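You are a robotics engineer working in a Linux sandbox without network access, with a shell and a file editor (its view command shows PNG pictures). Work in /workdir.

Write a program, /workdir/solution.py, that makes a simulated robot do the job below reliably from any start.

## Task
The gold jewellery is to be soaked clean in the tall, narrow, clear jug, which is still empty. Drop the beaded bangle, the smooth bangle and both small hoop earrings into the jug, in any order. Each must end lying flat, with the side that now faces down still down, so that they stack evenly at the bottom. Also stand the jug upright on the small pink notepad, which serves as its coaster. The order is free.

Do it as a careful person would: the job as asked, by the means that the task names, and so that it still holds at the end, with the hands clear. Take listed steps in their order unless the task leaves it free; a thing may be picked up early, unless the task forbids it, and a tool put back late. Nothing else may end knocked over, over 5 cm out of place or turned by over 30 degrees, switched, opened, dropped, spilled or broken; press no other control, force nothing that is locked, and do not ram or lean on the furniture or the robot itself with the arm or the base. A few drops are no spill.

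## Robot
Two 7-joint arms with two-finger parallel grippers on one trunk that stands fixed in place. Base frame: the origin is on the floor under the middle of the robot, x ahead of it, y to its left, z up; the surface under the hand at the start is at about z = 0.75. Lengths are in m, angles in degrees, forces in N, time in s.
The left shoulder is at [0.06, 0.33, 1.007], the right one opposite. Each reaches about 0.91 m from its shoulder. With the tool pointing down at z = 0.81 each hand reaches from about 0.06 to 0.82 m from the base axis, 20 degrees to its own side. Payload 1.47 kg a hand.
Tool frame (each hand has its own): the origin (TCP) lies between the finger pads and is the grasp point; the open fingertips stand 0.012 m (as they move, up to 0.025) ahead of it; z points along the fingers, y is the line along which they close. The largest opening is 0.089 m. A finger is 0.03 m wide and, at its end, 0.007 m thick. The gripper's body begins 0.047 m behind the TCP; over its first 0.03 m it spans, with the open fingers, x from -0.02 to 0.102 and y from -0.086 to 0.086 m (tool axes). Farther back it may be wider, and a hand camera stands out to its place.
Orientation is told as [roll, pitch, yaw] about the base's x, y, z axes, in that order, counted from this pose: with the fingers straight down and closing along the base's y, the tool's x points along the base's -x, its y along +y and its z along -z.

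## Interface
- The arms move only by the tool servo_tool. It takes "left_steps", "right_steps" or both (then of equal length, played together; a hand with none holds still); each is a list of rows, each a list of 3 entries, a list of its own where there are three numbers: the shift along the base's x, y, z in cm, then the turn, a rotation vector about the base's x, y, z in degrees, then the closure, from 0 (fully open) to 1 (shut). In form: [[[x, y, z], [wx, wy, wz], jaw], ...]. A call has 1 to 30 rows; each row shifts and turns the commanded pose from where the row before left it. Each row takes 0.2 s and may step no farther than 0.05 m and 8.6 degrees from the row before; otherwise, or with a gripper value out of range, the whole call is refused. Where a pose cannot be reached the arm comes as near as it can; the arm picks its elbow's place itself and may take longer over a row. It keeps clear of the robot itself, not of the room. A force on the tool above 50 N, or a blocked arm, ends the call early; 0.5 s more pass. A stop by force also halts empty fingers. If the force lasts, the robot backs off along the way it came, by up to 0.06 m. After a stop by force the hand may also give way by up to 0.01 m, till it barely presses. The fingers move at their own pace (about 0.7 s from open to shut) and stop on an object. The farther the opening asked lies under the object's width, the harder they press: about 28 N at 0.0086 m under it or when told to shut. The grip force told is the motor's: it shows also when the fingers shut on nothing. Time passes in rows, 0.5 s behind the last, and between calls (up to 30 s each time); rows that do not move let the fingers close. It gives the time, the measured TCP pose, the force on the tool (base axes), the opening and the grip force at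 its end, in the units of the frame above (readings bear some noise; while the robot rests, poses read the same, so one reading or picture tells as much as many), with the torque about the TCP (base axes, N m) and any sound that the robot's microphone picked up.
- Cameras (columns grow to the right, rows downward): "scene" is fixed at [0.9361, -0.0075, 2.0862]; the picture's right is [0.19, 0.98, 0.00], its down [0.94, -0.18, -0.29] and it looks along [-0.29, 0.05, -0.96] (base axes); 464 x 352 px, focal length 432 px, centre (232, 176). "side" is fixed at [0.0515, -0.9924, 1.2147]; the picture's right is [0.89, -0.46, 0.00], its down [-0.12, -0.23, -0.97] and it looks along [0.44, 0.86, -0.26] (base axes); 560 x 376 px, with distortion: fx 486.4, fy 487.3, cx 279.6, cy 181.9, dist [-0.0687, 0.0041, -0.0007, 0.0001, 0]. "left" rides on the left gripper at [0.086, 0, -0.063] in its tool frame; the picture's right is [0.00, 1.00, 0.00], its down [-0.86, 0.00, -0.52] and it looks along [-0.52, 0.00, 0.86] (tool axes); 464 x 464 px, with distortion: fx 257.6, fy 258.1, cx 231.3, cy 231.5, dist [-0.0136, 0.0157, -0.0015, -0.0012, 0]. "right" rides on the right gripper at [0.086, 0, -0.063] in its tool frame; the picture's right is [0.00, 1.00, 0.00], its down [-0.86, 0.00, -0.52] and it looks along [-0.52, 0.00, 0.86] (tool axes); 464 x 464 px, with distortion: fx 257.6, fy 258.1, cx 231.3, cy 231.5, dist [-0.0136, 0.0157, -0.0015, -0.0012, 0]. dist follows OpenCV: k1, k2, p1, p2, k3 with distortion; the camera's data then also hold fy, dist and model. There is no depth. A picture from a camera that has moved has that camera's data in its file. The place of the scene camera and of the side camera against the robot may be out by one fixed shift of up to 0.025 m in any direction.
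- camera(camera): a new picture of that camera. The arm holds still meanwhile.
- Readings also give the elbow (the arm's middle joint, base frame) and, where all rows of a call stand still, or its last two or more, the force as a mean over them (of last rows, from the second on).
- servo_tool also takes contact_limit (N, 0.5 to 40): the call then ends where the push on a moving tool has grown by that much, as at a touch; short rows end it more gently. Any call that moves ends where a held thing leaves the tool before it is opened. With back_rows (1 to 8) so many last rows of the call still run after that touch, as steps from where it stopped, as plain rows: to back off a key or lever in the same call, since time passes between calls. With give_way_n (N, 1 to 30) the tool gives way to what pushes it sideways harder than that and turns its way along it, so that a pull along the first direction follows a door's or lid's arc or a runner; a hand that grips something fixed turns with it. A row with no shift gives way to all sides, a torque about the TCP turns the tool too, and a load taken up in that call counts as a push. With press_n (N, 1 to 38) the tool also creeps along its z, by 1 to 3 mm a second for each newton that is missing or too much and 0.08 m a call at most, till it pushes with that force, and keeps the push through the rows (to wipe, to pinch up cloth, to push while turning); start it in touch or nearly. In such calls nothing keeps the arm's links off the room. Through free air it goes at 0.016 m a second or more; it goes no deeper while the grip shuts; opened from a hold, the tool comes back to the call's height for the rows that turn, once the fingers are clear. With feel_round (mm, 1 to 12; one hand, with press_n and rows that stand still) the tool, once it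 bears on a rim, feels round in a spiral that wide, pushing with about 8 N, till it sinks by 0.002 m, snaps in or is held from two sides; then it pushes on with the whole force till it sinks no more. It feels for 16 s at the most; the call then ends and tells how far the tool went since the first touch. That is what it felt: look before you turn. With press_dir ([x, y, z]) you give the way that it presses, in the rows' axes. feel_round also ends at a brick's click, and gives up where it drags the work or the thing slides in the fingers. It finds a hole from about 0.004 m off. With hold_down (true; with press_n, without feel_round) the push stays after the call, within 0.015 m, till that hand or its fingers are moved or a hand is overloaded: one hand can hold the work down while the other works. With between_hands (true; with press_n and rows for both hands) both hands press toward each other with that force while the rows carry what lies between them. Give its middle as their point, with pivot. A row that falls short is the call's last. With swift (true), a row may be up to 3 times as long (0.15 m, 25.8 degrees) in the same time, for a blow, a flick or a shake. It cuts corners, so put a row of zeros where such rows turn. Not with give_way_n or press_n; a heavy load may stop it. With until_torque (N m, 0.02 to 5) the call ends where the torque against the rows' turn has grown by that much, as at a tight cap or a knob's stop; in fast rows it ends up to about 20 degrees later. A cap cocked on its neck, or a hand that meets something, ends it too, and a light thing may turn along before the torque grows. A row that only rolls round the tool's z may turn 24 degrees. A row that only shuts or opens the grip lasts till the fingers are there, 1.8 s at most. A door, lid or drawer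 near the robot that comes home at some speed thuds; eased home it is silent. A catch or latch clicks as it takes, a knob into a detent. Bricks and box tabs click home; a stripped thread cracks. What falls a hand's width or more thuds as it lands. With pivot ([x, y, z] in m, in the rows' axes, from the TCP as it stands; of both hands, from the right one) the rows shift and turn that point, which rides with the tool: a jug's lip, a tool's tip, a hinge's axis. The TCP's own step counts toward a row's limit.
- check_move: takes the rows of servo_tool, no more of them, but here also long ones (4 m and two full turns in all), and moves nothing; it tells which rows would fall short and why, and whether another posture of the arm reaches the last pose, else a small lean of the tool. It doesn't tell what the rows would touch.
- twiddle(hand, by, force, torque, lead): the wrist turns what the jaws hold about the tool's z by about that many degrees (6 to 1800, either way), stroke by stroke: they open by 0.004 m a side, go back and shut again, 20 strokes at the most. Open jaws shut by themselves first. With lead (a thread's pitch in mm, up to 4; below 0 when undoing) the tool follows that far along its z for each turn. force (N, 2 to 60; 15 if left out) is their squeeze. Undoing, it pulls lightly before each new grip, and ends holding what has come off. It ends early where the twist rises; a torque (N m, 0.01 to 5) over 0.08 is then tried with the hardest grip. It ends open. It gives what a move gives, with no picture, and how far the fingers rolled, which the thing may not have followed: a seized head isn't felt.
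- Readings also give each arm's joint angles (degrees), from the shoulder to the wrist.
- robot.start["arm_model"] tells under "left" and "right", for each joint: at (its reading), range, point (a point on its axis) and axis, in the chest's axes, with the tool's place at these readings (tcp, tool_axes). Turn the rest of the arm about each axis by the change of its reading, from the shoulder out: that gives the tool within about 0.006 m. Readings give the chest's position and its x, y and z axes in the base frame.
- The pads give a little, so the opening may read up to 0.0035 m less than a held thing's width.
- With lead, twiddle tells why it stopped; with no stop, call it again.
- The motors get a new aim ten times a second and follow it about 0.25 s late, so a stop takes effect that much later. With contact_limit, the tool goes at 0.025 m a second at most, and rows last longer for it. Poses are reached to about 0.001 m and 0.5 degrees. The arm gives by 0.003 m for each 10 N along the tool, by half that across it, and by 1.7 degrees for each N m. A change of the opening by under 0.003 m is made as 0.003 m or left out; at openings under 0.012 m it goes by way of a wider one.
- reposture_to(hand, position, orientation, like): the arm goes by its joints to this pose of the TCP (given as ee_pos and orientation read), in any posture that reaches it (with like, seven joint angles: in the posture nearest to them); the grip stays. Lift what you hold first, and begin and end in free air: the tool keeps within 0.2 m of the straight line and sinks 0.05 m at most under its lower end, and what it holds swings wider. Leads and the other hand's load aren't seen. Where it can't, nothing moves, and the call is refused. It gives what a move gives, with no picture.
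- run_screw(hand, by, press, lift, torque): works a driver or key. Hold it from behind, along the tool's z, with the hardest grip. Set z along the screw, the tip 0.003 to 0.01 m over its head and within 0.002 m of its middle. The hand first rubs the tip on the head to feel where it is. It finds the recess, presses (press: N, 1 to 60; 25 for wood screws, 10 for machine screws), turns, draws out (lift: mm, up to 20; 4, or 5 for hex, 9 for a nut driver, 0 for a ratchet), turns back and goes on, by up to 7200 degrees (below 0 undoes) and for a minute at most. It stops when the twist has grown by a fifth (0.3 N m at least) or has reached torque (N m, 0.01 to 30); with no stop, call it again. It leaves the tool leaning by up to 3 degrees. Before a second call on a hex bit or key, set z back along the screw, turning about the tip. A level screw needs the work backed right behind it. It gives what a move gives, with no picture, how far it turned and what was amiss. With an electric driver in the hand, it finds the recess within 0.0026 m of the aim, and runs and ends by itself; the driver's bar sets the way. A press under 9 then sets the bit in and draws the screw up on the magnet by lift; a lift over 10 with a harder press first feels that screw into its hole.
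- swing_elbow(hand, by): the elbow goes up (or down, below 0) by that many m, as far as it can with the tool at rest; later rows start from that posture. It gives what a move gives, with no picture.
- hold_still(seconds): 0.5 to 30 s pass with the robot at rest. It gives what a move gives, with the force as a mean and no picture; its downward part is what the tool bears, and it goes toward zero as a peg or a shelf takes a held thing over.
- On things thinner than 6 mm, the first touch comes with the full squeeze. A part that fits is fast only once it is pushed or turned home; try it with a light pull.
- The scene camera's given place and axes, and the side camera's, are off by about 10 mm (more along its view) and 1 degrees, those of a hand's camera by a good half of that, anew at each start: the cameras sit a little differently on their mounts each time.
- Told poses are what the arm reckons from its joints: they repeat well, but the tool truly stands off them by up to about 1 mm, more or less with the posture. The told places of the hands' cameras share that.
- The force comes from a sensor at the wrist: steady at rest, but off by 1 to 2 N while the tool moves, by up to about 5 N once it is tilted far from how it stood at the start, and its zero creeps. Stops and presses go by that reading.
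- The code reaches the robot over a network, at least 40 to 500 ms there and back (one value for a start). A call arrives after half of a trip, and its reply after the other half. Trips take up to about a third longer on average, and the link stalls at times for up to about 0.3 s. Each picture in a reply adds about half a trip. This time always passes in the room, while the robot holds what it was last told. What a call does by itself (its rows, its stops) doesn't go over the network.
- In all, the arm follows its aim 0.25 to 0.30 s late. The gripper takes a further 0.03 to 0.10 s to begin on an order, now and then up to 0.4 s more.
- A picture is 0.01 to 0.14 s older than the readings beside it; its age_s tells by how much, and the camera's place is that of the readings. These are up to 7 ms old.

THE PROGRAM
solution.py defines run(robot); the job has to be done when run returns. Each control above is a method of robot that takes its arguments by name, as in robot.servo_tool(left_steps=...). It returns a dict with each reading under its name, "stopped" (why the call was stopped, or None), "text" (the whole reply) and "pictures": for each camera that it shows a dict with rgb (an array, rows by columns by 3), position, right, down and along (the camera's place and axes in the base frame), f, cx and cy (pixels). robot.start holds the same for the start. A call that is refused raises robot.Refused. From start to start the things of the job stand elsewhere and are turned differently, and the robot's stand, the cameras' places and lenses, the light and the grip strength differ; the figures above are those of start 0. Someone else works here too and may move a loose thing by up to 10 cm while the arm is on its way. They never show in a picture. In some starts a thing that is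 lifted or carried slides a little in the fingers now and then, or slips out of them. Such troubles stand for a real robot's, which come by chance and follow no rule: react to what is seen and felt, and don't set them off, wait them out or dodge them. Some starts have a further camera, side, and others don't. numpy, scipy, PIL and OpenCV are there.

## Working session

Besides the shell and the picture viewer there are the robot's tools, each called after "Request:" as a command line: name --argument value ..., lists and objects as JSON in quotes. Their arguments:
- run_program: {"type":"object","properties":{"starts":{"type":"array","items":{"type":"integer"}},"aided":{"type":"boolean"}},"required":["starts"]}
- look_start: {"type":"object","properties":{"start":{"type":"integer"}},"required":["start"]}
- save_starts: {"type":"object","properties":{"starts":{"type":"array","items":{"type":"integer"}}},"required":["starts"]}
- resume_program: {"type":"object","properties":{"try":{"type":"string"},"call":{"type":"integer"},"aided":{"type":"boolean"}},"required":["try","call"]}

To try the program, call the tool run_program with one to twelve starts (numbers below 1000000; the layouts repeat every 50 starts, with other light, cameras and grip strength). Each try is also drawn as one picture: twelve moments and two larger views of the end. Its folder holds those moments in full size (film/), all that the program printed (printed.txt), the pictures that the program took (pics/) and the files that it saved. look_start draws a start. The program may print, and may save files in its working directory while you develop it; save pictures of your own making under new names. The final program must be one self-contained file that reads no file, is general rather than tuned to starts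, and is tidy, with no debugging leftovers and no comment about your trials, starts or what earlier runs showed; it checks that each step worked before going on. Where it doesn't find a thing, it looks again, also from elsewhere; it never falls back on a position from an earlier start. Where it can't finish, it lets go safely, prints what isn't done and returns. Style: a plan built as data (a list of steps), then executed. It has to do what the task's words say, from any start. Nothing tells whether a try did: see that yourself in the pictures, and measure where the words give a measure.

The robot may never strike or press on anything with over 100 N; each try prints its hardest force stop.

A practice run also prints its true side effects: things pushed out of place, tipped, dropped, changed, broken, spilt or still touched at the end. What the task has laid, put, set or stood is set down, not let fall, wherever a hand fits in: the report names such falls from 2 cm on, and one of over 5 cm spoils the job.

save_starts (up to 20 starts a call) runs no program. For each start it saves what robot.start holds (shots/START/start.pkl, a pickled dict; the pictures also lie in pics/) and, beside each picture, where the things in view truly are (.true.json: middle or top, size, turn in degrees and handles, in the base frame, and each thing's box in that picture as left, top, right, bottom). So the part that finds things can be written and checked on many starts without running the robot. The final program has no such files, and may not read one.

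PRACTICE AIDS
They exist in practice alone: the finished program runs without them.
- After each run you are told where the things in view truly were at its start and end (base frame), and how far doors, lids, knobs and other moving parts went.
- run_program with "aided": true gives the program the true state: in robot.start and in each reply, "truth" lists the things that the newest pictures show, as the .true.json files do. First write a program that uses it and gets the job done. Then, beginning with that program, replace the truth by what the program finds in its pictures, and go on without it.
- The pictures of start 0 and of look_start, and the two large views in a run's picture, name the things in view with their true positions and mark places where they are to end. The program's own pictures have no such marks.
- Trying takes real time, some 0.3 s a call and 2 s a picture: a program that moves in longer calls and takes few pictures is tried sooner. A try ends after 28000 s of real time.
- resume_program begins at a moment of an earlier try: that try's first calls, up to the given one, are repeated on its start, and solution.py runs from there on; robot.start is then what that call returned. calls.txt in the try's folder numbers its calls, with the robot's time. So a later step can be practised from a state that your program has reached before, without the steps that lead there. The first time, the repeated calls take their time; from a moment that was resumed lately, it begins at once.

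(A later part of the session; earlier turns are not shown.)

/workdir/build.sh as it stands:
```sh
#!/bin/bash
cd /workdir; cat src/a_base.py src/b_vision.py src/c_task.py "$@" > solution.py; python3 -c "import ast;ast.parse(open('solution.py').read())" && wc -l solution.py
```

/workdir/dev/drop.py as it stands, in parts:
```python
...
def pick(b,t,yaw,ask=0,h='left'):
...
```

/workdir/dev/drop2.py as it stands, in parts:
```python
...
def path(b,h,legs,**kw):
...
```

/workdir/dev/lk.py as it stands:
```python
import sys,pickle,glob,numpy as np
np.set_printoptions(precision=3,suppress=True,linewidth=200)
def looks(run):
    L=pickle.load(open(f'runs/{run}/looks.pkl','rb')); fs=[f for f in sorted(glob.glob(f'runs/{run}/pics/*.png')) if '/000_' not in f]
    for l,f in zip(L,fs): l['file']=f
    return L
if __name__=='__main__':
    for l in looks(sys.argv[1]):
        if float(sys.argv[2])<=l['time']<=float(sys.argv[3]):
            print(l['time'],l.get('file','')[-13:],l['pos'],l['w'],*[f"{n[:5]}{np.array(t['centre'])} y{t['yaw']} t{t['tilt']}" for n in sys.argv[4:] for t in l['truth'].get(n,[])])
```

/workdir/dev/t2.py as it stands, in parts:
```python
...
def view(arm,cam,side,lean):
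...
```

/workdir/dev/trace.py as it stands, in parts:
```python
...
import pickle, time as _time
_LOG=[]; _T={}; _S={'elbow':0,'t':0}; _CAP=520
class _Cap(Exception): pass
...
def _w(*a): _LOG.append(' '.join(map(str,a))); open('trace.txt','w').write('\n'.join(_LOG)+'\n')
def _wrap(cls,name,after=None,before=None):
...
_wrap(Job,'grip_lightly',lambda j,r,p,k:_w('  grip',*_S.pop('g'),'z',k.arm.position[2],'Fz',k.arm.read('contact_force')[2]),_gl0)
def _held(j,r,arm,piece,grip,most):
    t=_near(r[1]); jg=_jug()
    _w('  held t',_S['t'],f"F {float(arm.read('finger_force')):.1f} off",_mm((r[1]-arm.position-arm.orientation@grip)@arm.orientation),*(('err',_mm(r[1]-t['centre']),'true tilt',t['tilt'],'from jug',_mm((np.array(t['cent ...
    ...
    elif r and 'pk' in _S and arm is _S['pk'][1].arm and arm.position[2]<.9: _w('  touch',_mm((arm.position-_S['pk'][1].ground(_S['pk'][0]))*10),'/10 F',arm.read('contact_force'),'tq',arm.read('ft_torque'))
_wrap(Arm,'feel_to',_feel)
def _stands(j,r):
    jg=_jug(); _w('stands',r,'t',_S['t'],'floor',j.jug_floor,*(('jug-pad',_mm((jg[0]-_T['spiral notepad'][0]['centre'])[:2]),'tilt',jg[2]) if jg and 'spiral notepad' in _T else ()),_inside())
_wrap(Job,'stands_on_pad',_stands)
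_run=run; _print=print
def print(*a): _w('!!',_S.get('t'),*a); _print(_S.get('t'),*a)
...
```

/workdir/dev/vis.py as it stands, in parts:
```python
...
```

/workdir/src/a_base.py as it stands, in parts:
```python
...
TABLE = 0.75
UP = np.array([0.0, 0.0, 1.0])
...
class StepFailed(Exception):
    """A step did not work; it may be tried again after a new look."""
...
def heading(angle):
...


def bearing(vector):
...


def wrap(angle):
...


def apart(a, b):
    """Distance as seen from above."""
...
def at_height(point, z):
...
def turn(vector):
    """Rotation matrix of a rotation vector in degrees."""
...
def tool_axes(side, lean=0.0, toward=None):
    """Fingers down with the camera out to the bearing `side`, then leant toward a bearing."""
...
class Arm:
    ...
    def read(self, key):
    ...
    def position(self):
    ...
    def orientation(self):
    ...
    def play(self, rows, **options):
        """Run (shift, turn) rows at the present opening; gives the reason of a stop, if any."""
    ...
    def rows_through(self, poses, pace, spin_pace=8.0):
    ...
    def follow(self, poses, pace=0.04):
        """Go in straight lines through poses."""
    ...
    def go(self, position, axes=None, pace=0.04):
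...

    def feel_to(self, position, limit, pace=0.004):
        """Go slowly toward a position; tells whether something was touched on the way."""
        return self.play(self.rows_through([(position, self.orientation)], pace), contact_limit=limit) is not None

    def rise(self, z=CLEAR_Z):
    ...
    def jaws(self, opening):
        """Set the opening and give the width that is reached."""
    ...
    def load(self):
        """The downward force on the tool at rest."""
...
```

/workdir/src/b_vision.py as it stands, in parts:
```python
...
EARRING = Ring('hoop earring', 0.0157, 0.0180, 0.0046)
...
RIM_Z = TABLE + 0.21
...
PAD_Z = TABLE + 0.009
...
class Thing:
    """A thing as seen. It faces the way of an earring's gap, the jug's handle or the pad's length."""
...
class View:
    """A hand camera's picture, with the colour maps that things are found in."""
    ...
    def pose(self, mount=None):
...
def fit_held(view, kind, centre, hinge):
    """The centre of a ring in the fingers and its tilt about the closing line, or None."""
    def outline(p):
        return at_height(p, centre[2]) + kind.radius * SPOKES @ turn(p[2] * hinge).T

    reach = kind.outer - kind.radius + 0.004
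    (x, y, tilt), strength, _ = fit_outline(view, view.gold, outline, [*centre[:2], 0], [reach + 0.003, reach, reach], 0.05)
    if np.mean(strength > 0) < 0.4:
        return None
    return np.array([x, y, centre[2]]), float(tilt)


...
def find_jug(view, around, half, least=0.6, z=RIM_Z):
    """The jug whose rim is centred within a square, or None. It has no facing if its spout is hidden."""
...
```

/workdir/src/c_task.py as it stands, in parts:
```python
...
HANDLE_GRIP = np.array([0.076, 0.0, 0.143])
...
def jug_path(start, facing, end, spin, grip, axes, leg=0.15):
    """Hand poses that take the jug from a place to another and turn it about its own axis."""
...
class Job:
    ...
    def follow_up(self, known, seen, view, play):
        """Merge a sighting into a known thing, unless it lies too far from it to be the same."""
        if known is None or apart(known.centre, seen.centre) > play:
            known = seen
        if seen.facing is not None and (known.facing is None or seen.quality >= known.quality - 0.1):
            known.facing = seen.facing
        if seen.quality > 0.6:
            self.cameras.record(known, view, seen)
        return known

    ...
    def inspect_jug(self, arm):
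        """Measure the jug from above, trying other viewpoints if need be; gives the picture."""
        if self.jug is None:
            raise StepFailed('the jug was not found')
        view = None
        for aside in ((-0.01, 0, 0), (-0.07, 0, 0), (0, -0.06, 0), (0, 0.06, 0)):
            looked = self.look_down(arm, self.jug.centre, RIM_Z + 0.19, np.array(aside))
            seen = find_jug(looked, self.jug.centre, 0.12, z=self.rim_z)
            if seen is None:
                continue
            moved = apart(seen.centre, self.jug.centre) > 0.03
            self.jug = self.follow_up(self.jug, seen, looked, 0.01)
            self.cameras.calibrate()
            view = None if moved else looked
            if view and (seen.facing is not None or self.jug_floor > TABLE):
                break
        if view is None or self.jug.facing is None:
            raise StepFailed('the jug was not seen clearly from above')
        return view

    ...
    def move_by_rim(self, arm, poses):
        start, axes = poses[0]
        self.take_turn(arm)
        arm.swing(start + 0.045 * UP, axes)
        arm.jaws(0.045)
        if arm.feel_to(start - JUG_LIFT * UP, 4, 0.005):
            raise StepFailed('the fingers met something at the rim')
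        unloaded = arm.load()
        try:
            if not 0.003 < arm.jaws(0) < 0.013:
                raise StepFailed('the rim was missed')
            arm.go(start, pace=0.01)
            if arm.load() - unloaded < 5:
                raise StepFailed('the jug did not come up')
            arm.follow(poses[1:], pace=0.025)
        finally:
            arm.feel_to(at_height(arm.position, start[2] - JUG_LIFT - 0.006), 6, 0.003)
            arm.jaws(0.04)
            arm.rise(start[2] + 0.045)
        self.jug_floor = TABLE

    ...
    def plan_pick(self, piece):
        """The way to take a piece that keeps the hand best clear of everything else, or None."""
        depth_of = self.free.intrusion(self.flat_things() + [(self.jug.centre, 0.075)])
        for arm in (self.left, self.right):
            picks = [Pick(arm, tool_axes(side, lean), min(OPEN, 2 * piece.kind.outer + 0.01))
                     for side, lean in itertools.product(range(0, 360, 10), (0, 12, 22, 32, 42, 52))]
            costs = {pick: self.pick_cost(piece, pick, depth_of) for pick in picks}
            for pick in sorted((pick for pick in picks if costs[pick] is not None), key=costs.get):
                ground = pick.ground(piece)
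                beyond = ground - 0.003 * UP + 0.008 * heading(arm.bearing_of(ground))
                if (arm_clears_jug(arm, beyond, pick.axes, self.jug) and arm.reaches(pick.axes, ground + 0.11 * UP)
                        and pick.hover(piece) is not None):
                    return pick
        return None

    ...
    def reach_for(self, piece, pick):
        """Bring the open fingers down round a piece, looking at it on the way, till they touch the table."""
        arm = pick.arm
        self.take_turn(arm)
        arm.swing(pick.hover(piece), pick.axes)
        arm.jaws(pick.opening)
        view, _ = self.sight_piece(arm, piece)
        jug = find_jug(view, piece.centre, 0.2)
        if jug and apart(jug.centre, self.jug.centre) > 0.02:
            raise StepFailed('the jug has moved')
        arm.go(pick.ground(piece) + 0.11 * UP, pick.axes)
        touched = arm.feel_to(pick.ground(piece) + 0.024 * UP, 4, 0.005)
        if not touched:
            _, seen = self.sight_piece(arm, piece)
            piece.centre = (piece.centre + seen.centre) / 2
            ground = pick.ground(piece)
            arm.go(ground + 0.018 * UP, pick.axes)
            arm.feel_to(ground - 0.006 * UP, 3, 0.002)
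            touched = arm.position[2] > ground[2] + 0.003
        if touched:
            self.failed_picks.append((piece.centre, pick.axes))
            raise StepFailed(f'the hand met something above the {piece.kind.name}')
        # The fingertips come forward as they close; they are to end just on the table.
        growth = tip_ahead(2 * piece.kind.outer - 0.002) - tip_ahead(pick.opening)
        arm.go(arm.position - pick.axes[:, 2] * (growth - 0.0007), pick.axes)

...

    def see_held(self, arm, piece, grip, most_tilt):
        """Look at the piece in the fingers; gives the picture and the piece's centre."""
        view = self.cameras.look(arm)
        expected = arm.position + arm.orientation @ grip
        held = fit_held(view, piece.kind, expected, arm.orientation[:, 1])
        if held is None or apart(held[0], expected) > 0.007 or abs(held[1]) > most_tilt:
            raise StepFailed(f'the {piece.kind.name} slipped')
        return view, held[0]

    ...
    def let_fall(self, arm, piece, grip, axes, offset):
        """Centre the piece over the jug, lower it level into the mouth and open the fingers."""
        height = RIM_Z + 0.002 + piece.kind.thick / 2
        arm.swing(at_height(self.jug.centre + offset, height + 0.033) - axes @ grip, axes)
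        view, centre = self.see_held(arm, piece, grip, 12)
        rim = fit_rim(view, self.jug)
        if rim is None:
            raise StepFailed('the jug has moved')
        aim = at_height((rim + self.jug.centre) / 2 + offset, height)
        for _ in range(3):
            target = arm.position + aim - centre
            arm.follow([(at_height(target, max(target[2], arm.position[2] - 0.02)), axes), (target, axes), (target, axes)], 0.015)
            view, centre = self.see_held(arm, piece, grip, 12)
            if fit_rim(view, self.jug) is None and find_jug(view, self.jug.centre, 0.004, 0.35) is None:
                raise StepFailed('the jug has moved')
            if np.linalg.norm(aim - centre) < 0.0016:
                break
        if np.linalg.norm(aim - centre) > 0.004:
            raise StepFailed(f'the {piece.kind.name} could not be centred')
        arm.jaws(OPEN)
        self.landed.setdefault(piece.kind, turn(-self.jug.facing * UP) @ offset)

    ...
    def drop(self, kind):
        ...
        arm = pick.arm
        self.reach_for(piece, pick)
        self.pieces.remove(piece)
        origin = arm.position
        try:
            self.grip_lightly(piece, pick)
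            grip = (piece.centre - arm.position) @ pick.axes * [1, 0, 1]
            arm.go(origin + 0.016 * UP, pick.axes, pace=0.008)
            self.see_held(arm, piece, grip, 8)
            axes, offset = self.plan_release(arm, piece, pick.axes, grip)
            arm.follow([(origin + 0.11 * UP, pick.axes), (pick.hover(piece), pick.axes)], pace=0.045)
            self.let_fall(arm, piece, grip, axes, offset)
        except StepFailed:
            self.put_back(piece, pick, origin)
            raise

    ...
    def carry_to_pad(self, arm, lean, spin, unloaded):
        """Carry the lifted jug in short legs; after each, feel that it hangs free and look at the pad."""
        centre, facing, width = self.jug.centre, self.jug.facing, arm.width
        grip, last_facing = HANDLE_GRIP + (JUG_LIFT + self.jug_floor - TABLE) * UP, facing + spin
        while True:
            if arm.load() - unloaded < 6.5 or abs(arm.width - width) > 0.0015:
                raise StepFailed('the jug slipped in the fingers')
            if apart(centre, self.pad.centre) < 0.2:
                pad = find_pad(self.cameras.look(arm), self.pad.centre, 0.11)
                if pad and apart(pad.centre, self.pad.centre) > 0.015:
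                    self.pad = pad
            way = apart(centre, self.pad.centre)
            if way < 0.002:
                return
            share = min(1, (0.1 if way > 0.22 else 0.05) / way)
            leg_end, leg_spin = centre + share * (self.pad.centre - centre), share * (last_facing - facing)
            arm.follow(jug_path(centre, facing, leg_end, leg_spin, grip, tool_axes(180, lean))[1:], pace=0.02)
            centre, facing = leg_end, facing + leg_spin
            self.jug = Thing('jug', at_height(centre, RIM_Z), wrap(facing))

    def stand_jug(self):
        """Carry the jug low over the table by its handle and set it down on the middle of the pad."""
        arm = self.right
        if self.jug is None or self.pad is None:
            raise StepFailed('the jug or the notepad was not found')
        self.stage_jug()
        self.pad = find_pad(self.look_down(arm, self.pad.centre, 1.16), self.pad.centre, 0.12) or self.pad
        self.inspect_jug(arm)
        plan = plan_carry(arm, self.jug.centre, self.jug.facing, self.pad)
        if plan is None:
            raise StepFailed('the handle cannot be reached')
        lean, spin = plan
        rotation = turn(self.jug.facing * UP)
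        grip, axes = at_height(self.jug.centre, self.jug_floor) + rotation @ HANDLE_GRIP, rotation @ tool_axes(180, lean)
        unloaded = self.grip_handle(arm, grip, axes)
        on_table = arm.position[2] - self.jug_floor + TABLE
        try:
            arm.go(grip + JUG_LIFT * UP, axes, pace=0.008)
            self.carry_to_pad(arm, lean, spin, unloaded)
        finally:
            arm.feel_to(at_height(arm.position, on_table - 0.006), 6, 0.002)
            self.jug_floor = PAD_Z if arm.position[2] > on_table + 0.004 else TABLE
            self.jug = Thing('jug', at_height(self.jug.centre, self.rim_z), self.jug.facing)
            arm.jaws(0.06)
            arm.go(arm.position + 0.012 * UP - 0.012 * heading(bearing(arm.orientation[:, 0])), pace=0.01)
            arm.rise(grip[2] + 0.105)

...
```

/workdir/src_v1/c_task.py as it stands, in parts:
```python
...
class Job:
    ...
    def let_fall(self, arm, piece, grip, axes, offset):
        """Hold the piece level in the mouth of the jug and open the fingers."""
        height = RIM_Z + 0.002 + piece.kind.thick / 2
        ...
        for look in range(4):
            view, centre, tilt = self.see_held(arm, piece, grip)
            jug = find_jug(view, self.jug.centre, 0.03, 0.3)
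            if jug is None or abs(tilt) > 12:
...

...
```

```bash
cd /workdir && for s in 31 7 ; do echo == $s; cut -c1-170 runs/037_start$s/trace.txt | grep -v "^  jug left"; done
```

```text
== 31
survey t 18.9 views 3 ['b3(-2,-1)', 's3(-2,-1)', 'h3(-2,-1)', 'h3(-3,-1)'] jug [0.443 0.063] 94 pad [ 0.627 -0.053]
  jug right [0.437 0.062] err -2,-0 0 q0.75 gold 0
  unloaded -0.3
  load t 42.7 8.1 w 5.9 tq [-0.35 -0.02 -0.  ] true tilt 4 [0.427, 0.084, 0.879]
  down True 0.9532
rim right t 53.7 [0.39 0.06 0.98] [0.5  0.03 0.98] 9
  jug right [0.47  0.048] err -1,0 -1 q0.97 gold 0
pick hoop earring [0.857 0.137] left side -30 lean 32 cost 0.899 t 63.2
  sight ba -2,-1 seen -2,-0 -1 tilt 0 ho q0.86 post 0.014
  sight ba -2,-0 seen -2,1 -2 tilt 0 ho q0.94 post 0.074
  touch 3,-2,3 /10 F [ 0.8 -0.4  0.7] tq [ 0.05  0.11 -0.01]
  grip 35.3/27.5 35.6/2.9 z 0.7787 Fz 1.8
  held t 86.4 F 2.9 off 1,1,0 err -3,-1,0 true tilt 0 from jug 386,89,-194
!! 101.8 drop the first hoop earring into the jug: the hoop earring slipped
dropped False t 107.0 
survey t 122.8 views 3 ['b3(-2,-1)', 's2(-2,-1)', 'h3(-2,-1)', 'h3(-3,-1)'] jug [0.47  0.047] -117 pad [ 0.623 -0.057]
pick hoop earring [0.856 0.137] left side -10 lean 32 cost 0.877 t 127.9
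  sight ba -2,-0 seen -2,-0 -2 tilt 0 ho q0.88 post 0.002
  sight ba -2,-0 seen -2,-0 -1 tilt 0 ho q0.88 post 0.055
  touch 6,-0,2 /10 F [0.6 0.2 0.1] tq [-0.04  0.03 -0.02]
  grip 35.3/27.7 35.3/2.3 z 0.7786 Fz 0.4
  held t 151.2 F 2.4 off 0,2,0 err -2,-0,-0 true tilt 0 from jug 386,87,-193
  held t 157.9 F 2.0 off -0,2,-0 err -2,-0,0 true tilt 0 from jug -11,17,37
  held t 159.9 F 2.1 off -0,1,-0 err -3,-1,1 true tilt 0 from jug -10,19,4
dropped True t 164.6 h(-21,27,2)t0
pick hoop earring [0.49 0.27] left side -10 lean 0 cost 0.000 t 164.6
  sight ba -3,-1 seen -3,-1 -1 tilt 0 ho q0.85 post 0.010
  sight ba -3,-1 seen -3,-1 -2 tilt 0 ho q0.92 post 0.007
  touch -2,2,1 /10 F [-0.1  0.8  0.3] tq [-0.1   0.03 -0.02]
   stop 189.3 left stopped in row 1 (left hand): the held thing left the tool; the comman [0.4898 0.2701 0.7744]
  grip 36.0/27.5 36.0/1.7 z 0.7744 Fz 2.3
   stop 190.1 left stopped in row 1 (left hand): the held thing left the tool; the comman [0.4893 0.27   0.7796]
  touch 5,6,13 /10 F [0.2 0.7 0.3] tq [-0.1   0.02 -0.01]
!! 194.1 drop the second hoop earring into the jug: the left arm fell short: stopped in row 1 (left hand): the held thing left the tool; the commanded pose is now the mea
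dropped False t 198.3 h(-21,27,2)t0
survey t 214.6 views 3 ['b3(-2,-1)', 's2(-2,-1)', 'h3(-4,-0)', 'h3(-2,-1)'] jug [0.47  0.047] -117 pad [ 0.623 -0.057]
pick hoop earring [0.491 0.269] left side -10 lean 0 cost 0.000 t 221.0
  sight ba -2,-0 seen -2,-0 -2 tilt 0 ho q0.85 post 0.013
  sight ba -2,-0 seen -2,-0 -3 tilt 0 ho q0.93 post 0.003
  touch -7,-3,2 /10 F [ 0.4  0.3 -0.2] tq [-0.04  0.05 -0.01]
  grip 36.0/28.1 36.0/2.6 z 0.7742 Fz 0.6
  held t 246.4 F 2.8 off 1,1,0 err -3,-1,0 true tilt 0 from jug 21,221,-193
  held t 252.9 F 2.7 off 1,0,0 err -0,-2,1 true tilt 0 from jug 11,-15,37
  held t 254.8 F 2.7 off 2,-1,-0 err 0,-2,0 true tilt 0 from jug 12,-16,4
dropped True t 261.8 h(-21,27,2)t0 h(13,-19,2)t0
pick smooth bangle [0.469 0.365] left side -120 lean 0 cost 0.064 t 261.8
  sight ba -2,-1 seen -2,-1  tilt 0 sm q1.00 
  sight ba -2,-0 seen -1,1  tilt 0 sm q1.00 
  touch 4,2,2 /10 F [-0.4  0.6  0.2] tq [-0.11 -0.04 -0.01]
  grip 67.7/28.2 76.3/0.1 63.5/27.6 76.3/0.0 66.4/27.9 66.1/26.1 66.1/0.5 66.1/1.8 z 0.7697 Fz 0.9
  held t 300.0 F 2.5 off -0,1,0 err -1,0,1 true tilt 0 from jug -2,319,-193
  held t 305.0 F 2.1 off -2,2,0 err -1,1,-0 true tilt 0 from jug -1,1,38
  held t 307.7 F 1.5 off -1,2,0 err -1,1,-0 true tilt 0 from jug -1,-3,6
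  held t 309.4 F 1.9 off -1,2,0 err -2,1,0 true tilt 0 from jug 0,-2,5
dropped True t 314.4 h(-21,27,2)t0 h(13,-19,2)t0 p(0,-2,7)t0
pick beaded bangle [0.592 0.302] left side -150 lean 0 cost 0.122 t 314.4
  sight ba -2,-1 seen -2,-1  tilt 0 be q1.00 
  sight ba -2,-1 seen -1,1  tilt 0 be q0.99 
  touch 2,-4,-5 /10 F [ 0.3 -0.1  2.4] tq [-0.1   0.01 -0.01]
  grip 76.3/27.6 82.1/0.0 76.0/1.1 76.0/1.7 z 0.7669 Fz -0.3
  held t 343.9 F 1.5 off -1,1,0 err -1,-0,0 true tilt 0 from jug 121,256,-190
  held t 347.9 F 2.1 off -1,1,0 err -1,1,0 true tilt 0 from jug -2,-2,40
  held t 349.9 F 1.9 off -1,1,0 err -1,1,-1 true tilt 0 from jug 0,-3,8
dropped True t 355.8 h(-21,27,2)t0 h(13,-19,2)t0 p(0,-3,7)t0 b(-10,-12,14)t16
  jug right [0.47  0.047] err -1,-1 -1 q1.00 gold 4112
handle w 0.0137 off 0,-0,0 F 27.1 unloaded -0.8
  load t 381.8 7.6 w 13.1 tq [ 0.04 -0.5   0.01] true tilt 0 [0.46, 0.028, 0.881]
  load t 386.4 7.7 w 13.1 tq [ 0.05 -0.48  0.02] true tilt 0 [0.501, -0.001, 0.884]
  load t 390.3 7.8 w 13.1 tq [ 0.08 -0.49  0.02] true tilt 1 [0.541, -0.027, 0.882]
  load t 393.6 7.6 w 13.1 tq [ 0.08 -0.52  0.01] true tilt 1 [0.582, -0.055, 0.882]
  load t 397.0 7.8 w 13.1 tq [ 0.05 -0.51  0.02] true tilt 1 [0.611, -0.075, 0.882]
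  down True 0.9024
  jug right [ 0.625 -0.057] err -1,-3 -1 q1.00 gold 4692
stands True t 409.5 floor 0.759 jug-pad 1,-0 tilt 0 h(-14,31,11)t0 h(10,-22,11)t0 p(-0,-4,16)t0 b(-12,-10,23)t16
!! 414.5 Done.
elbow 0.3449 cpu 54
== 7
survey t 26.8 views 4 ['b4(0,-1)', 's4(-0,-1)', 'h4(-1,-1)', 'h4(0,-2)'] jug [ 0.263 -0.006] 80 pad [ 0.787 -0.048]
  jug right [ 0.262 -0.006] err 1,-1 0 q0.93 gold 0
  unloaded -0.1
  load t 51.3 3.2 w 5.9 tq [ 0.15  0.12 -0.02] true tilt 4 [0.275, 0.013, 0.858]
  down True 0.9753
!! 55.8 bring the jug within reach: the jug did not come up
survey t 82.5 views 4 ['b4(0,-1)', 's4(-0,-1)', 'h4(-1,-1)', 'h4(0,-2)', 'h0(537,203)'] jug [ 0.278 -0.014] 79 pad [ 0.782 -0.043]
  jug right [ 0.278 -0.014] err 0,-0 0 q0.96 gold 0
  unloaded -0.1
  load t 109.2 8.2 w 5.9 tq [0.37 0.11 0.01] true tilt 4 [0.289, 0.008, 0.881]
  down True 0.957
rim right t 119.5 [ 0.33 -0.02  0.98] [ 0.51 -0.06  0.98] 9
  jug right [ 0.532 -0.079] err 0,0 0 q0.99 gold 0
pick hoop earring [0.466 0.119] left side -40 lean 0 cost 0.001 t 128.2
  sight ba 0,-1 seen 0,-1 -3 tilt 0 ho q0.88 post 0.040
  sight ba 0,-1 seen -0,-1 -2 tilt 0 ho q0.94 post 0.067
  touch 4,-5,2 /10 F [0.1 0.  0.4] tq [-0.01  0.04  0.01]
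  grip 35.1/28.1 35.1/1.3 35.1/2.7 z 0.7744 Fz 1.0
  held t 152.8 F 2.4 off -0,0,0 err 1,-1,-0 true tilt 0 from jug -67,200,-193
  held t 157.0 F 2.2 off -1,1,0 err 0,-1,1 true tilt 0 from jug 4,-20,36
  held t 158.7 F 3.0 off -1,1,0 err 0,-1,0 true tilt 0 from jug 5,-20,4
dropped True t 163.8 h(7,-28,2)t0
pick hoop earring [0.392 0.132] left side -20 lean 0 cost 0.001 t 163.8
  sight ba -1,-1 seen -1,-0 -2 tilt 0 ho q0.85 post 0.015
  sight ba -1,-0 seen -1,-0 -5 tilt 0 ho q0.93 post 0.075
  touch 3,1,3 /10 F [ 0.  -0.3  0.5] tq [0.03 0.01 0.01]
  grip 35.1/27.6 35.1/7.0 z 0.7746 Fz 1.3
  held t 185.0 F 7.2 off -0,1,0 err 0,-1,1 true tilt 0 from jug -140,213,-194
  held t 189.7 F 7.1 off -2,-0,0 err -0,1,0 true tilt 0 from jug -5,22,37
  held t 191.4 F 7.7 off -1,0,0 err -0,1,-0 true tilt 0 from jug -6,21,4
dropped True t 196.2 h(7,-28,2)t0 h(-11,27,2)t0
pick smooth bangle [0.266 0.338] left side 120 lean 12 cost 0.654 t 196.2
  sight ba -0,-0 seen 0,-0  tilt 0 sm q1.00 
  sight ba 0,-0 seen 1,-0  tilt 0 sm q1.00 
  touch 6,-4,1 /10 F [-0.2  0.5  1.4] tq [-0.05  0.06 -0.01]
  touch 44,-15,139 /10 F [ 0.  -0.2  0.7] tq [ 0.03 -0.02 -0.01]
!! 222.5 drop the smooth bangle into the jug: the fingers missed the smooth bangle
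dropped False t 227.9 h(7,-28,2)t0 h(-11,27,2)t0
survey t 243.5 views 3 ['b3(0,-0)', 's3(0,-0)', 'h3(1,-3)', 'h2(-0,2)'] jug [ 0.532 -0.079] -134 pad [ 0.782 -0.043]
pick smooth bangle [0.248 0.316] left side 150 lean 12 cost 0.656 t 249.9
  sight ba -0,-0 seen -0,0  tilt 0 sm q1.00 
  sight ba -0,0 seen -0,0  tilt 0 sm q1.00 
  touch 3,-3,6 /10 F [ 0.  -0.1  0.4] tq [0.02 0.   0.01]
  grip 63.7/27.5 63.7/27.5 63.7/27.5 63.7/28.4 63.7/1.0 63.7/2.1 z 0.7737 Fz 0.1
  held t 282.4 F 1.9 off -1,-0,-0 err 1,-0,0 true tilt 0 from jug -287,396,-195
  held t 291.1 F 2.5 off 1,-0,0 err 1,1,-1 true tilt 0 from jug -1,-0,38
  held t 292.8 F 2.4 off 0,-0,0 err 0,0,1 true tilt 0 from jug 0,-0,6
dropped True t 298.7 h(7,-28,2)t0 h(-10,28,2)t0 p(1,-0,7)t0
pick beaded bangle [0.425 0.234] left side -10 lean 0 cost 0.000 t 298.7
  sight ba 0,-0 seen 0,-0  tilt 0 be q1.00 
  sight ba 0,-0 seen 0,-0  tilt 0 be q1.00 
  touch -1,1,10 /10 F [ 0.1 -0.2  0.2] tq [0.04 0.01 0.01]
  grip 74.8/28.4 74.8/2.8 z 0.7678 Fz 0.0
  held t 322.5 F 3.0 off 0,0,-0 err -0,-0,-0 true tilt 0 from jug -109,314,-193
  held t 327.1 F 2.9 off -0,0,0 err -1,1,-1 true tilt 0 from jug 2,-1,41
  held t 328.8 F 2.9 off 0,1,0 err -0,-1,0 true tilt 0 from jug 2,-0,7
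dropped True t 333.5 h(7,-28,2)t0 h(-10,28,2)t0 p(1,-0,7)t0 b(2,-0,16)t0
  jug right [ 0.532 -0.08 ] err 0,0 0 q1.00 gold 3241
handle w 0.0132 off -0,-1,1 F 28.0 unloaded -1.0
  load t 359.6 7.9 w 13.2 tq [ 0.04 -0.66 -0.01] true tilt 1 [0.517, -0.096, 0.88]
  load t 362.4 7.6 w 13.2 tq [ 0.08 -0.71 -0.  ] true tilt 1 [0.616, -0.082, 0.881]
  load t 365.8 8.1 w 13.2 tq [ 0.05 -0.64 -0.01] true tilt 1 [0.665, -0.074, 0.882]
  load t 369.2 7.9 w 13.5 tq [ 0.08 -0.65  0.  ] true tilt 3 [0.712, -0.069, 0.877]
  load t 372.8 7.8 w 13.5 tq [ 0.03 -0.69 -0.01] true tilt 3 [0.763, -0.062, 0.877]
  load t 376.7 7.6 w 13.5 tq [ 0.13 -0.65 -0.  ] true tilt 3 [0.767, -0.061, 0.876]
  down True 0.9108
  jug right [ 0.784 -0.043] err -1,-2 1 q1.00 gold 4076
stands True t 387.3 floor 0.759 jug-pad 5,-0 tilt 0 h(10,-27,11)t0 h(-7,29,11)t0 p(4,1,16)t0 b(5,1,25)t0
!! 391.2 Done.
elbow 0.342 cpu 64
```

```bash
cd /workdir && echo == 22; cut -c1-170 runs/037_start22/trace.txt | grep -v "^  jug left" | sed -n '1,22p;42,70p'; echo == 18; cut -c1-170 runs/037_start18/trace.txt | sed -n '1,16p' ; tail -22 runs/037_start18/trace.txt | cut -c1-170
```

```text
== 22
survey t 20.1 views 3 ['b3(-1,0)', 's3(-1,1)', 'h3(-0,-0)', 'h3(-2,0)'] jug [0.604 0.052] -140 pad [ 0.837 -0.21 ]
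  jug right [0.609 0.061] err 4,9 0 q0.99 gold 0
  unloaded -0.0
  load t 44.8 8.5 w 6.1 tq [0.31 0.06 0.01] true tilt 4 [0.588, 0.048, 0.878]
  down True 0.9555
rim right t 53.3 [0.57 0.09 0.98] [ 0.5  -0.07  0.98] 3
  jug right [ 0.568 -0.124] err 5,8 0 q0.92 gold 0
survey t 78.3 views 3 ['b3(-1,0)', 's3(-1,0)', 'h3(-1,-1)', 'h3(-2,0)'] jug [ 0.562 -0.131] -122 pad [ 0.835 -0.203]
  jug right [ 0.563 -0.131] err -0,1 1 q0.99 gold 0
  unloaded 0.2
  load t 101.8 8.5 w 6.1 tq [-0.39  0.09 -0.  ] true tilt 4 [0.557, -0.155, 0.879]
  down True 0.9543
rim right t 110.3 [ 0.6  -0.16  0.98] [ 0.57 -0.12  0.98] 2
  jug right [ 0.549 -0.096] err -0,0 0 q0.94 gold 0
pick hoop earring [0.758 0.021] left side -80 lean 32 cost 0.759 t 120.0
  sight ba -1,-1 seen -0,-1 -5 tilt 0 ho q0.90 post 0.007
  sight ba -0,-0 seen -0,0 -3 tilt 0 ho q0.92 post 0.103
  touch 5,1,7 /10 F [-0.2 -0.2  0.9] tq [0.07 0.07 0.05]
   stop 144.7 left stopped in row 1 (left hand): the held thing left the tool; the comman [0.7588 0.0211 0.779 ]
  grip 34.3/26.2 34.3/1.9 z 0.779 Fz 2.0
  held t 145.9 F 2.9 off 0,1,0 err -1,-0,0 true tilt 0 from jug 210,118,-192
  held t 151.9 F 2.1 off 0,1,0 err -2,-0,1 true tilt 0 from jug -10,-19,37
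  held t 236.0 F 1.8 off 1,-0,0 err -0,0,1 true tilt 0 from jug -0,0,4
dropped True t 241.5 h(-15,-25,2)t0 h(17,27,2)t0 p(-0,0,7)t0
pick beaded bangle [0.617 0.243] left side -170 lean 0 cost 0.228 t 241.5
  sight ba -1,0 seen -1,1  tilt 0 be q1.00 
  sight ba -1,1 seen 1,1  tilt 0 be q0.97 
  touch -3,2,-3 /10 F [ 0.  -0.3  0.8] tq [0.08 0.   0.02]
  grip 76.8/26.2 76.8/1.0 76.8/1.7 z 0.767 Fz 2.5
  held t 271.1 F 2.1 off 1,1,-0 err -0,1,0 true tilt 0 from jug 68,340,-191
  held t 275.7 F 1.4 off -0,2,0 err 0,2,0 true tilt 0 from jug -1,-1,40
  held t 277.8 F 2.0 off 1,2,0 err 0,1,-0 true tilt 0 from jug -0,-1,7
dropped True t 284.3 h(-15,-25,2)t0 h(17,27,2)t0 p(-0,0,7)t0 b(-0,-1,16)t0
  jug right [ 0.549 -0.097] err -1,-0 0 q0.94 gold 3507
handle w 0.0136 off -0,-1,-0 F 25.7 unloaded 0.7
  load t 312.0 9.4 w 13.3 tq [ 0.01 -0.55 -0.  ] true tilt 1 [0.533, -0.112, 0.881]
  load t 315.1 -3.0 w 15.0 tq [0.57 0.3  0.13] true tilt 18 [0.612, -0.151, 0.872]
  down True 0.9287
!! 321.0 stand the jug on the notepad: the jug slipped in the fingers
  jug right [ 0.592 -0.147] err -2,0 0 q0.97 gold 3558
stands False t 327.8 floor 0.759 jug-pad -240,55 tilt 0 h(-4,-9,2)t0 h(24,24,2)t0 p(15,11,7)t0 b(13,5,16)t1
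survey t 346.8 views 3 ['b2(0,-7)'] jug [ 0.591 -0.143] -142 pad [ 0.833 -0.203]
  jug right [ 0.592 -0.145] err -2,2 0 q0.94 gold 3794
handle w 0.0163 off 1,-1,0 F 25.5 unloaded 0.6
  load t 377.0 9.6 w 16.3 tq [ 0.01 -0.54 -0.  ] true tilt 0 [0.573, -0.158, 0.882]
  load t 380.0 9.5 w 16.3 tq [-0.05 -0.55 -0.  ] true tilt 0 [0.67, -0.182, 0.884]
  load t 383.9 9.2 w 16.3 tq [ 0.   -0.59 -0.01] true tilt 0 [0.718, -0.193, 0.883]
  load t 387.8 9.2 w 16.3 tq [-0.01 -0.58  0.  ] true tilt 0 [0.767, -0.205, 0.883]
  load t 392.0 9.4 w 16.3 tq [-0.01 -0.57 -0.01] true tilt 0 [0.815, -0.216, 0.882]
  down True 0.9111
  jug right [ 0.835 -0.203] err -1,-0 0 q1.00 gold 5152
== 18
survey t 21.5 views 3 ['b3(0,0)', 's3(-0,0)', 'h3(2,0)', 'h3(-1,0)'] jug [ 0.697 -0.162] -93 pad [ 0.835 -0.003]
  jug right [ 0.696 -0.167] err 0,1 -1 q0.97 gold 0
  unloaded 0.2
  load t 43.5 8.4 w 6.0 tq [0.3  0.06 0.01] true tilt 4 [0.687, -0.191, 0.881]
  down True 0.9594
rim right t 50.8 [ 0.65 -0.16  0.98] [ 0.5  -0.04  0.98] 3
  jug right [ 0.532 -0.058] err -0,2 0 q0.99 gold 0
  jug left [ 0.533 -0.058] err 0,2 0 q0.99 gold 0
pick hoop earring [0.728 0.251] left side 150 lean 0 cost 0.542 t 59.8
  sight ba 1,0 seen 1,-0 -4 tilt 0 ho q0.93 post 0.005
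!! 67.0 drop the first hoop earring into the jug: the jug has moved
  jug left [ 0.533 -0.058] err 0,2 0 q0.99 gold 0
dropped False t 72.5 
survey t 88.2 views 3 ['b3(-0,0)', 's3(0,-0)', 'h2(1,0)', 'h3(-1,0)'] jug [ 0.533 -0.059] -130 pad [ 0.835 -0.007]
  jug left [ 0.533 -0.059] err 0,1 0 q0.99 gold 0
pick hoop earring [0.728 0.25 ] left side 160 lean 0 cost 0.533 t 93.5
  jug left [ 0.533 -0.059] err -0,1 0 q1.00 gold 0
dropped False t 412.1 
pick smooth bangle [0.453 0.191] left side -20 lean 0 cost 0.000 t 412.1
  sight ba 0,0 seen 0,0  tilt 0 sm q1.00 
  sight ba 0,0 seen -0,0  tilt 0 sm q1.00 
  touch 0,-1,-1 /10 F [ 0.5 -0.4  0.4] tq [ 0.09  0.09 -0.03]
  grip 63.6/27.6 76.4/0.1 66.4/28.3 66.4/2.6 z 0.7697 Fz 2.1
  held t 451.7 F 2.5 off 1,-0,0 err -1,0,0 true tilt 0 from jug -80,251,-193
  held t 455.9 F 2.3 off -0,-0,0 err -1,1,-1 true tilt 0 from jug 1,-0,39
  held t 457.8 F 2.9 off 1,-0,-0 err -1,0,0 true tilt 0 from jug 2,1,6
  jug left [ 0.533 -0.059] err 0,1 0 q1.00 gold 1380
dropped True t 463.3 p(2,1,3)t0
pick beaded bangle [0.672 0.275] left side -170 lean 0 cost 0.458 t 463.3
  sight ba -0,0 seen 0,0  tilt 0 be q0.97 
  sight ba 0,1 seen 1,1  tilt 0 be q0.88 
  touch 6,1,89 /10 F [ 0.6 -0.7  2.1] tq [ 0.18  0.09 -0.03]
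!! 491.8 drop the beaded bangle into the jug: the hand met something above the beaded bangle
  jug left [ 0.533 -0.059] err 0,1 0 q1.00 gold 1387
dropped False t 498.3 p(2,1,3)t0
survey t 520.0 views 3 ['b3(-0,1)', 's3(-0,-0)', 'h3(1,1)', 'h3(-1,0)'] jug [ 0.533 -0.059] -130 pad [ 0.835 -0.007]
!! 532.4 CAP
elbow 0.3362 cpu 187
```

```bash
cd /workdir && cat > /tmp/t.py <<'EOF'
import sys; sys.path[:0]=['/workdir','/workdir/dev']
from vis import load
from lk import looks
exec(open('src/a_base.py').read()+open('src/b_vision.py').read())
L=looks('037_start18')
l=[l for l in L if 60<l['time']<68][0]; v=View(load(l['file']),l['mount']); print(l['file'],l['pos'])
print(find_jug(v,[.728,.25],.2), find_jug(v,[.533,-.058],.01))
im=[cv2.imread(l['file'])]
L=looks('037_start31')
for l in [l for l in L if 85<l['time']<100]:
    v=View(load(l['file']),l['mount']); t=min(l['truth']['hoop earring'],key=lambda t:np.linalg.norm(t['centre']-l['pos'])); print(l['time'],l['pos'],t['centre'],t['tilt'],fit_held(v,EARRING,np.array(t['centre'])+[-.002,0,0],l['axes'][:,1])); im.append(cv2.imread(l['file']))
cv2.imwrite('/tmp/m.png',np.hstack(im))
EOF
python3 /tmp/t.py; awk '$2>207 && $2<224' runs/037_start7/calls.txt
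```

```text
runs/037_start18/pics/045_left.png [0.708 0.253 1.026]
Thing(kind='jug', centre=array([0.726, 0.298, 0.96 ]), facing=np.float64(-136.83675421864422), quality=np.float64(0.75), sightings=[]) None
86.4 [0.856 0.137 0.793] [0.858, 0.137, 0.766] 0 (array([0.855, 0.136, 0.766]), -3.7825172510760416)
91.8 [0.459 0.066 1.024] [0.46, 0.065, 0.997] 0 (array([0.458, 0.065, 0.997]), -18.57708399000365)
114 207.4 s servo_tool
115 211.7 s servo_tool
116 211.8 s camera
117 213.2 s servo_tool
118 216.3 s servo_tool
119 217.2 s servo_tool
120 218.8 s servo_tool
121 220.1 s servo_tool
122 221.1 s servo_tool
123 222.5 s servo_tool
```

View /tmp/m.png

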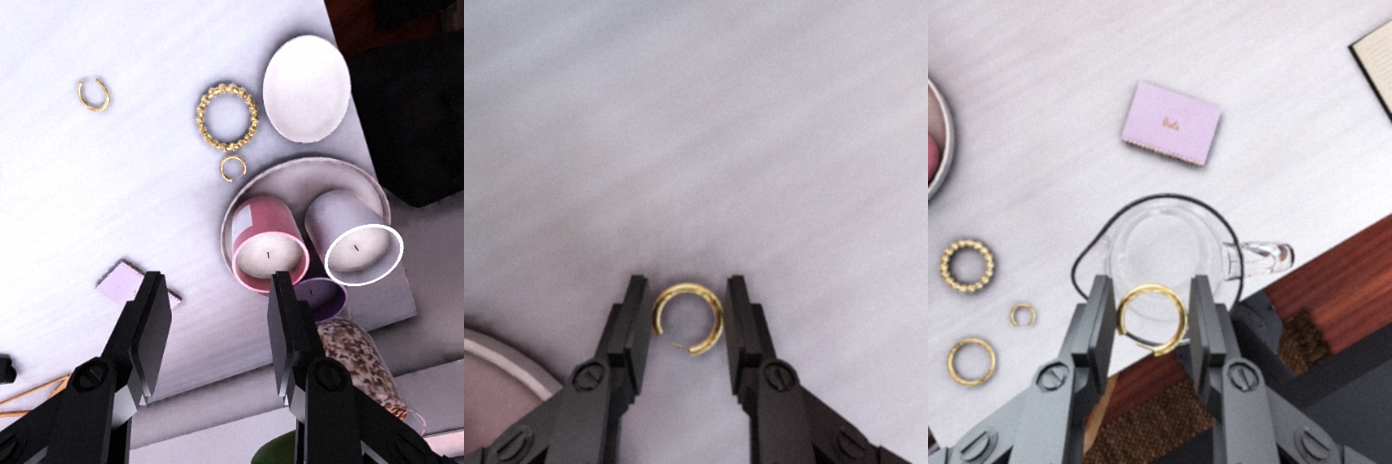

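```bash
cd /workdir && cat > /tmp/t.py <<'EOF'
import sys; sys.path[:0]=['/workdir','/workdir/dev']
from vis import load
from lk import looks
exec(open('src/a_base.py').read()+open('src/b_vision.py').read())
im=[]
for r,t0,t1,n in (('036_start22',263,282,'hoop earring'),('037_start7',211,245,'plain bangle'),('037_start7',255,283,'plain bangle')):
  for l in looks(r):
    if t0<l['time']<t1:
        print(r,l['time'],l['pos'],'roll',np.degrees(np.arcsin(l['axes'][2,1])).round(2),'lean',np.degrees(np.arcsin(l['axes'][2,0])).round(1),'side',round(bearing(l['axes'][:,0])),l['w'],[(t['centre'],t['yaw'],t['tilt']) for t in l['truth'][n]])
        if l['pos'][2]<.81 and '037' in r: im.append(cv2.imread(l['file']))
cv2.imwrite('/tmp/m.png',np.hstack(im))
EOF
python3 /tmp/t.py; ls runs/037_start7/film
```

```text
036_start22 263.9 [0.759 0.025 0.802] roll 0.22 lean 44.1 side -90 0.0483 [([0.759, 0.022, 0.752], -120.0, 0), ([0.52, 0.027, 0.76], 178.0, 0)]
036_start22 281.8 [0.505 0.047 1.052] roll 0.0 lean 31.3 side -32 0.0476 [([0.776, 0.02, 0.752], -125.0, 0), ([0.52, 0.027, 0.76], 178.0, 0)]
037_start7 211.7 [0.263 0.343 0.792] roll -0.1 lean 12.1 side 120 0.0783 [([0.266, 0.338, 0.753], 27.0, 0)]
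037_start7 227.9 [ 0.491 -0.053  1.052] roll -0.09 lean 30.9 side -41 0.0775 [([0.248, 0.316, 0.753], 41.0, 0)]
037_start7 231.5 [0.48  0.051 1.302] roll 0.17 lean 31.0 side -15 0.0775 [([0.248, 0.316, 0.753], 41.0, 0)]
037_start7 236.8 [0.518 0.088 1.12 ] roll 0.2 lean 12.1 side -105 0.0775 [([0.248, 0.316, 0.753], 41.0, 0)]
037_start7 243.5 [0.507 0.23  1.121] roll 0.0 lean 12.1 side 80 0.0775 [([0.248, 0.316, 0.753], 41.0, 0)]
037_start7 259.8 [0.243 0.318 1.025] roll 0.0 lean 11.8 side 150 0.0775 [([0.248, 0.316, 0.753], 41.0, 0)]
037_start7 266.9 [0.243 0.319 0.794] roll -0.2 lean 12.1 side 150 0.0775 [([0.248, 0.316, 0.753], 41.0, 0)]
037_start7 282.4 [0.241 0.318 0.786] roll 0.1 lean 12.0 side 150 0.0637 [([0.245, 0.316, 0.765], 39.0, 0)]
00_0s.png
01_27s.png
02_53s.png
03_75s.png
04_94s.png
05_122s.png
06_148s.png
07_185s.png
08_219s.png
09_267s.png
10_334s.png
11_391s.png
```

View /tmp/m.png

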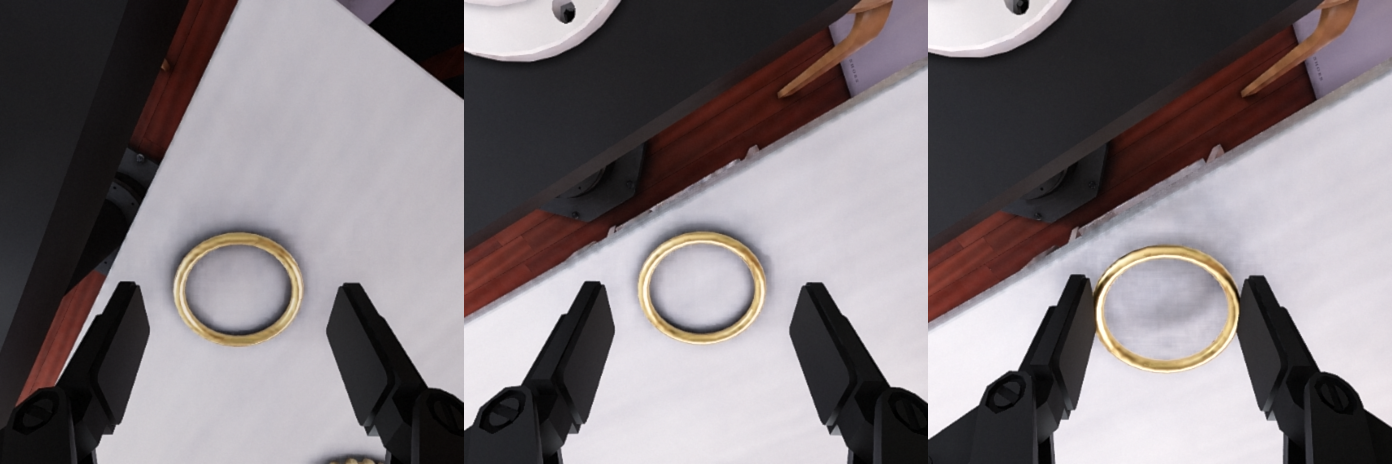

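```bash
cd /workdir && python3 - <<'EOF'
p='src/a_base.py'; s=open(p).read()
s=s.replace('''    def feel_to(self, position, limit, pace=0.004):''','''    def feel_along(self, poses, limit, pace=0.005):
        """Go slowly through poses; tells whether the force on the tool changed on the way."""
        return self.play(self.rows_through(poses, pace, 4.0), contact_limit=limit) is not None

    def feel_to(self, position, limit, pace=0.004):''')
s=s.replace('''        """Go slowly toward a position; tells whether something was touched on the way."""
        return self.play(self.rows_through([(position, self.orientation)], pace), contact_limit=limit) is not None
''','''        return self.feel_along([(position, self.orientation)], limit, pace)
''')
open(p,'w').write(s)

p='src/b_vision.py'; s=open(p).read()
s=s.replace('''    """The centre of a ring in the fingers and its tilt about the closing line, or None."""''',
'''    """The centre of a ring in the fingers and how much flatter or rounder than a level ring it looks; or None."""''')
s=s.replace('''    return np.array([x, y, centre[2]]), float(tilt)
''','''    sight = (view.pose()[0] - centre) / np.linalg.norm(view.pose()[0] - centre)
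    return np.array([x, y, centre[2]]), abs(sight @ turn(tilt * hinge) @ UP - sight @ UP)
''')
open(p,'w').write(s)

p='src/c_task.py'; s=open(p).read()
s=s.replace("def see_held(self, arm, piece, grip, most_tilt):","def see_held(self, arm, piece, grip, most_skew=0.15):")
s=s.replace("or abs(held[1]) > most_tilt:","or held[1] > most_skew:")
s=s.replace("self.see_held(arm, piece, grip, 12)","self.see_held(arm, piece, grip)").replace("self.see_held(arm, piece, grip, 8)","self.see_held(arm, piece, grip, 0.1)")
s=s.replace("jug = find_jug(view, piece.centre, 0.2)","jug = find_jug(view, self.jug.centre, 0.11)")
s=s.replace("(0, 12, 22, 32, 42, 52)","(0, 6, 12, 22, 32, 42, 52)")
s=s.replace("""            known = seen
        if seen.facing""","""            known = seen
        if not known.sightings:
            known.centre = seen.centre
        if seen.facing""")
s=s.replace("self.jug = self.follow_up(self.jug, seen, looked, 0.01)","self.jug = self.follow_up(self.jug, seen, looked, 0.015)")
s=s.replace("""            if arm.load() - unloaded < 5:
                raise StepFailed('the jug did not come up')
            arm.follow(poses[1:], pace=0.025)
""","""            if arm.load() - unloaded < 6.5 or arm.feel_along(poses[1:], 4.5):
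                raise StepFailed('the jug slipped in the fingers')
""")
s=s.replace("""            arm.follow(jug_path(centre, facing, leg_end, leg_spin, grip, tool_axes(180, lean))[1:], pace=0.02)
            centre, facing = leg_end, facing + leg_spin
            self.jug = Thing('jug', at_height(centre, RIM_Z), wrap(facing))
""","""            if arm.feel_along(jug_path(centre, facing, leg_end, leg_spin, grip, tool_axes(180, lean))[1:], 4.5):
                raise StepFailed('the jug slipped in the fingers')
            centre, facing = leg_end, facing + leg_spin
""")
s=s.replace("""            self.jug_floor = PAD_Z if arm.position[2] > on_table + 0.004 else TABLE
            self.jug = Thing('jug', at_height(self.jug.centre, self.rim_z), self.jug.facing)
            arm.jaws(0.06)
            arm.go(arm.position + 0.012 * UP - 0.012 * heading(bearing(arm.orientation[:, 0])), pace=0.01)
""","""            facing = bearing(-arm.orientation[:, 0])
            centre = arm.position - HANDLE_GRIP[0] * heading(facing)
            on_pad = arm.position[2] > on_table + 0.004 and apart(centre, self.pad.centre) < 0.06
            self.jug_floor = PAD_Z if on_pad else TABLE
            self.jug = Thing('jug', at_height(centre, self.rim_z), facing)
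            arm.jaws(0.06)
            arm.go(arm.position + 0.012 * (UP + heading(facing)), pace=0.01)
""")
open(p,'w').write(s)

p='dev/trace.py'; s=open(p).read()
s=s.replace("def _held(j,r,arm,piece,grip,most):","def _held(j,r,arm,piece,grip,most=0):")
s=s.replace("_wrap(Arm,'feel_to',_feel)","""_wrap(Arm,'feel_to',_feel)
def _along(arm,r,poses,limit,*a):
    if limit==4.5 and r:
        j=_T.get('water jug',[{}])[0]; _w('  carry stop',_S['t'],arm.position,arm.read('contact_force'),arm.read('ft_torque'),arm.width,j.get('tilt'),j.get('centre'),arm.readings['stopped'][:80])
_wrap(Arm,'feel_along',_along)""")
s=s.replace("_CAP=520","_CAP=700")
open(p,'w').write(s)
EOF
cat > dev/sum.sh <<'EOF'
#!/bin/bash
# compact summary of a run's traces
for d in /workdir/runs/$1_start*; do echo "== $(basename $d)"; grep -E "^!!|stop|heard|MOVED|^stands|^pick.*lean [1-9]|^dropped True.*t([1-9][0-9]|[5-9])" $d/trace.txt | grep -v "Done\.$" | cut -c1-${2:-150}; done
EOF
chmod +x dev/sum.sh; ./build.sh dev/trace.py
```

```text
1411 solution.py
```

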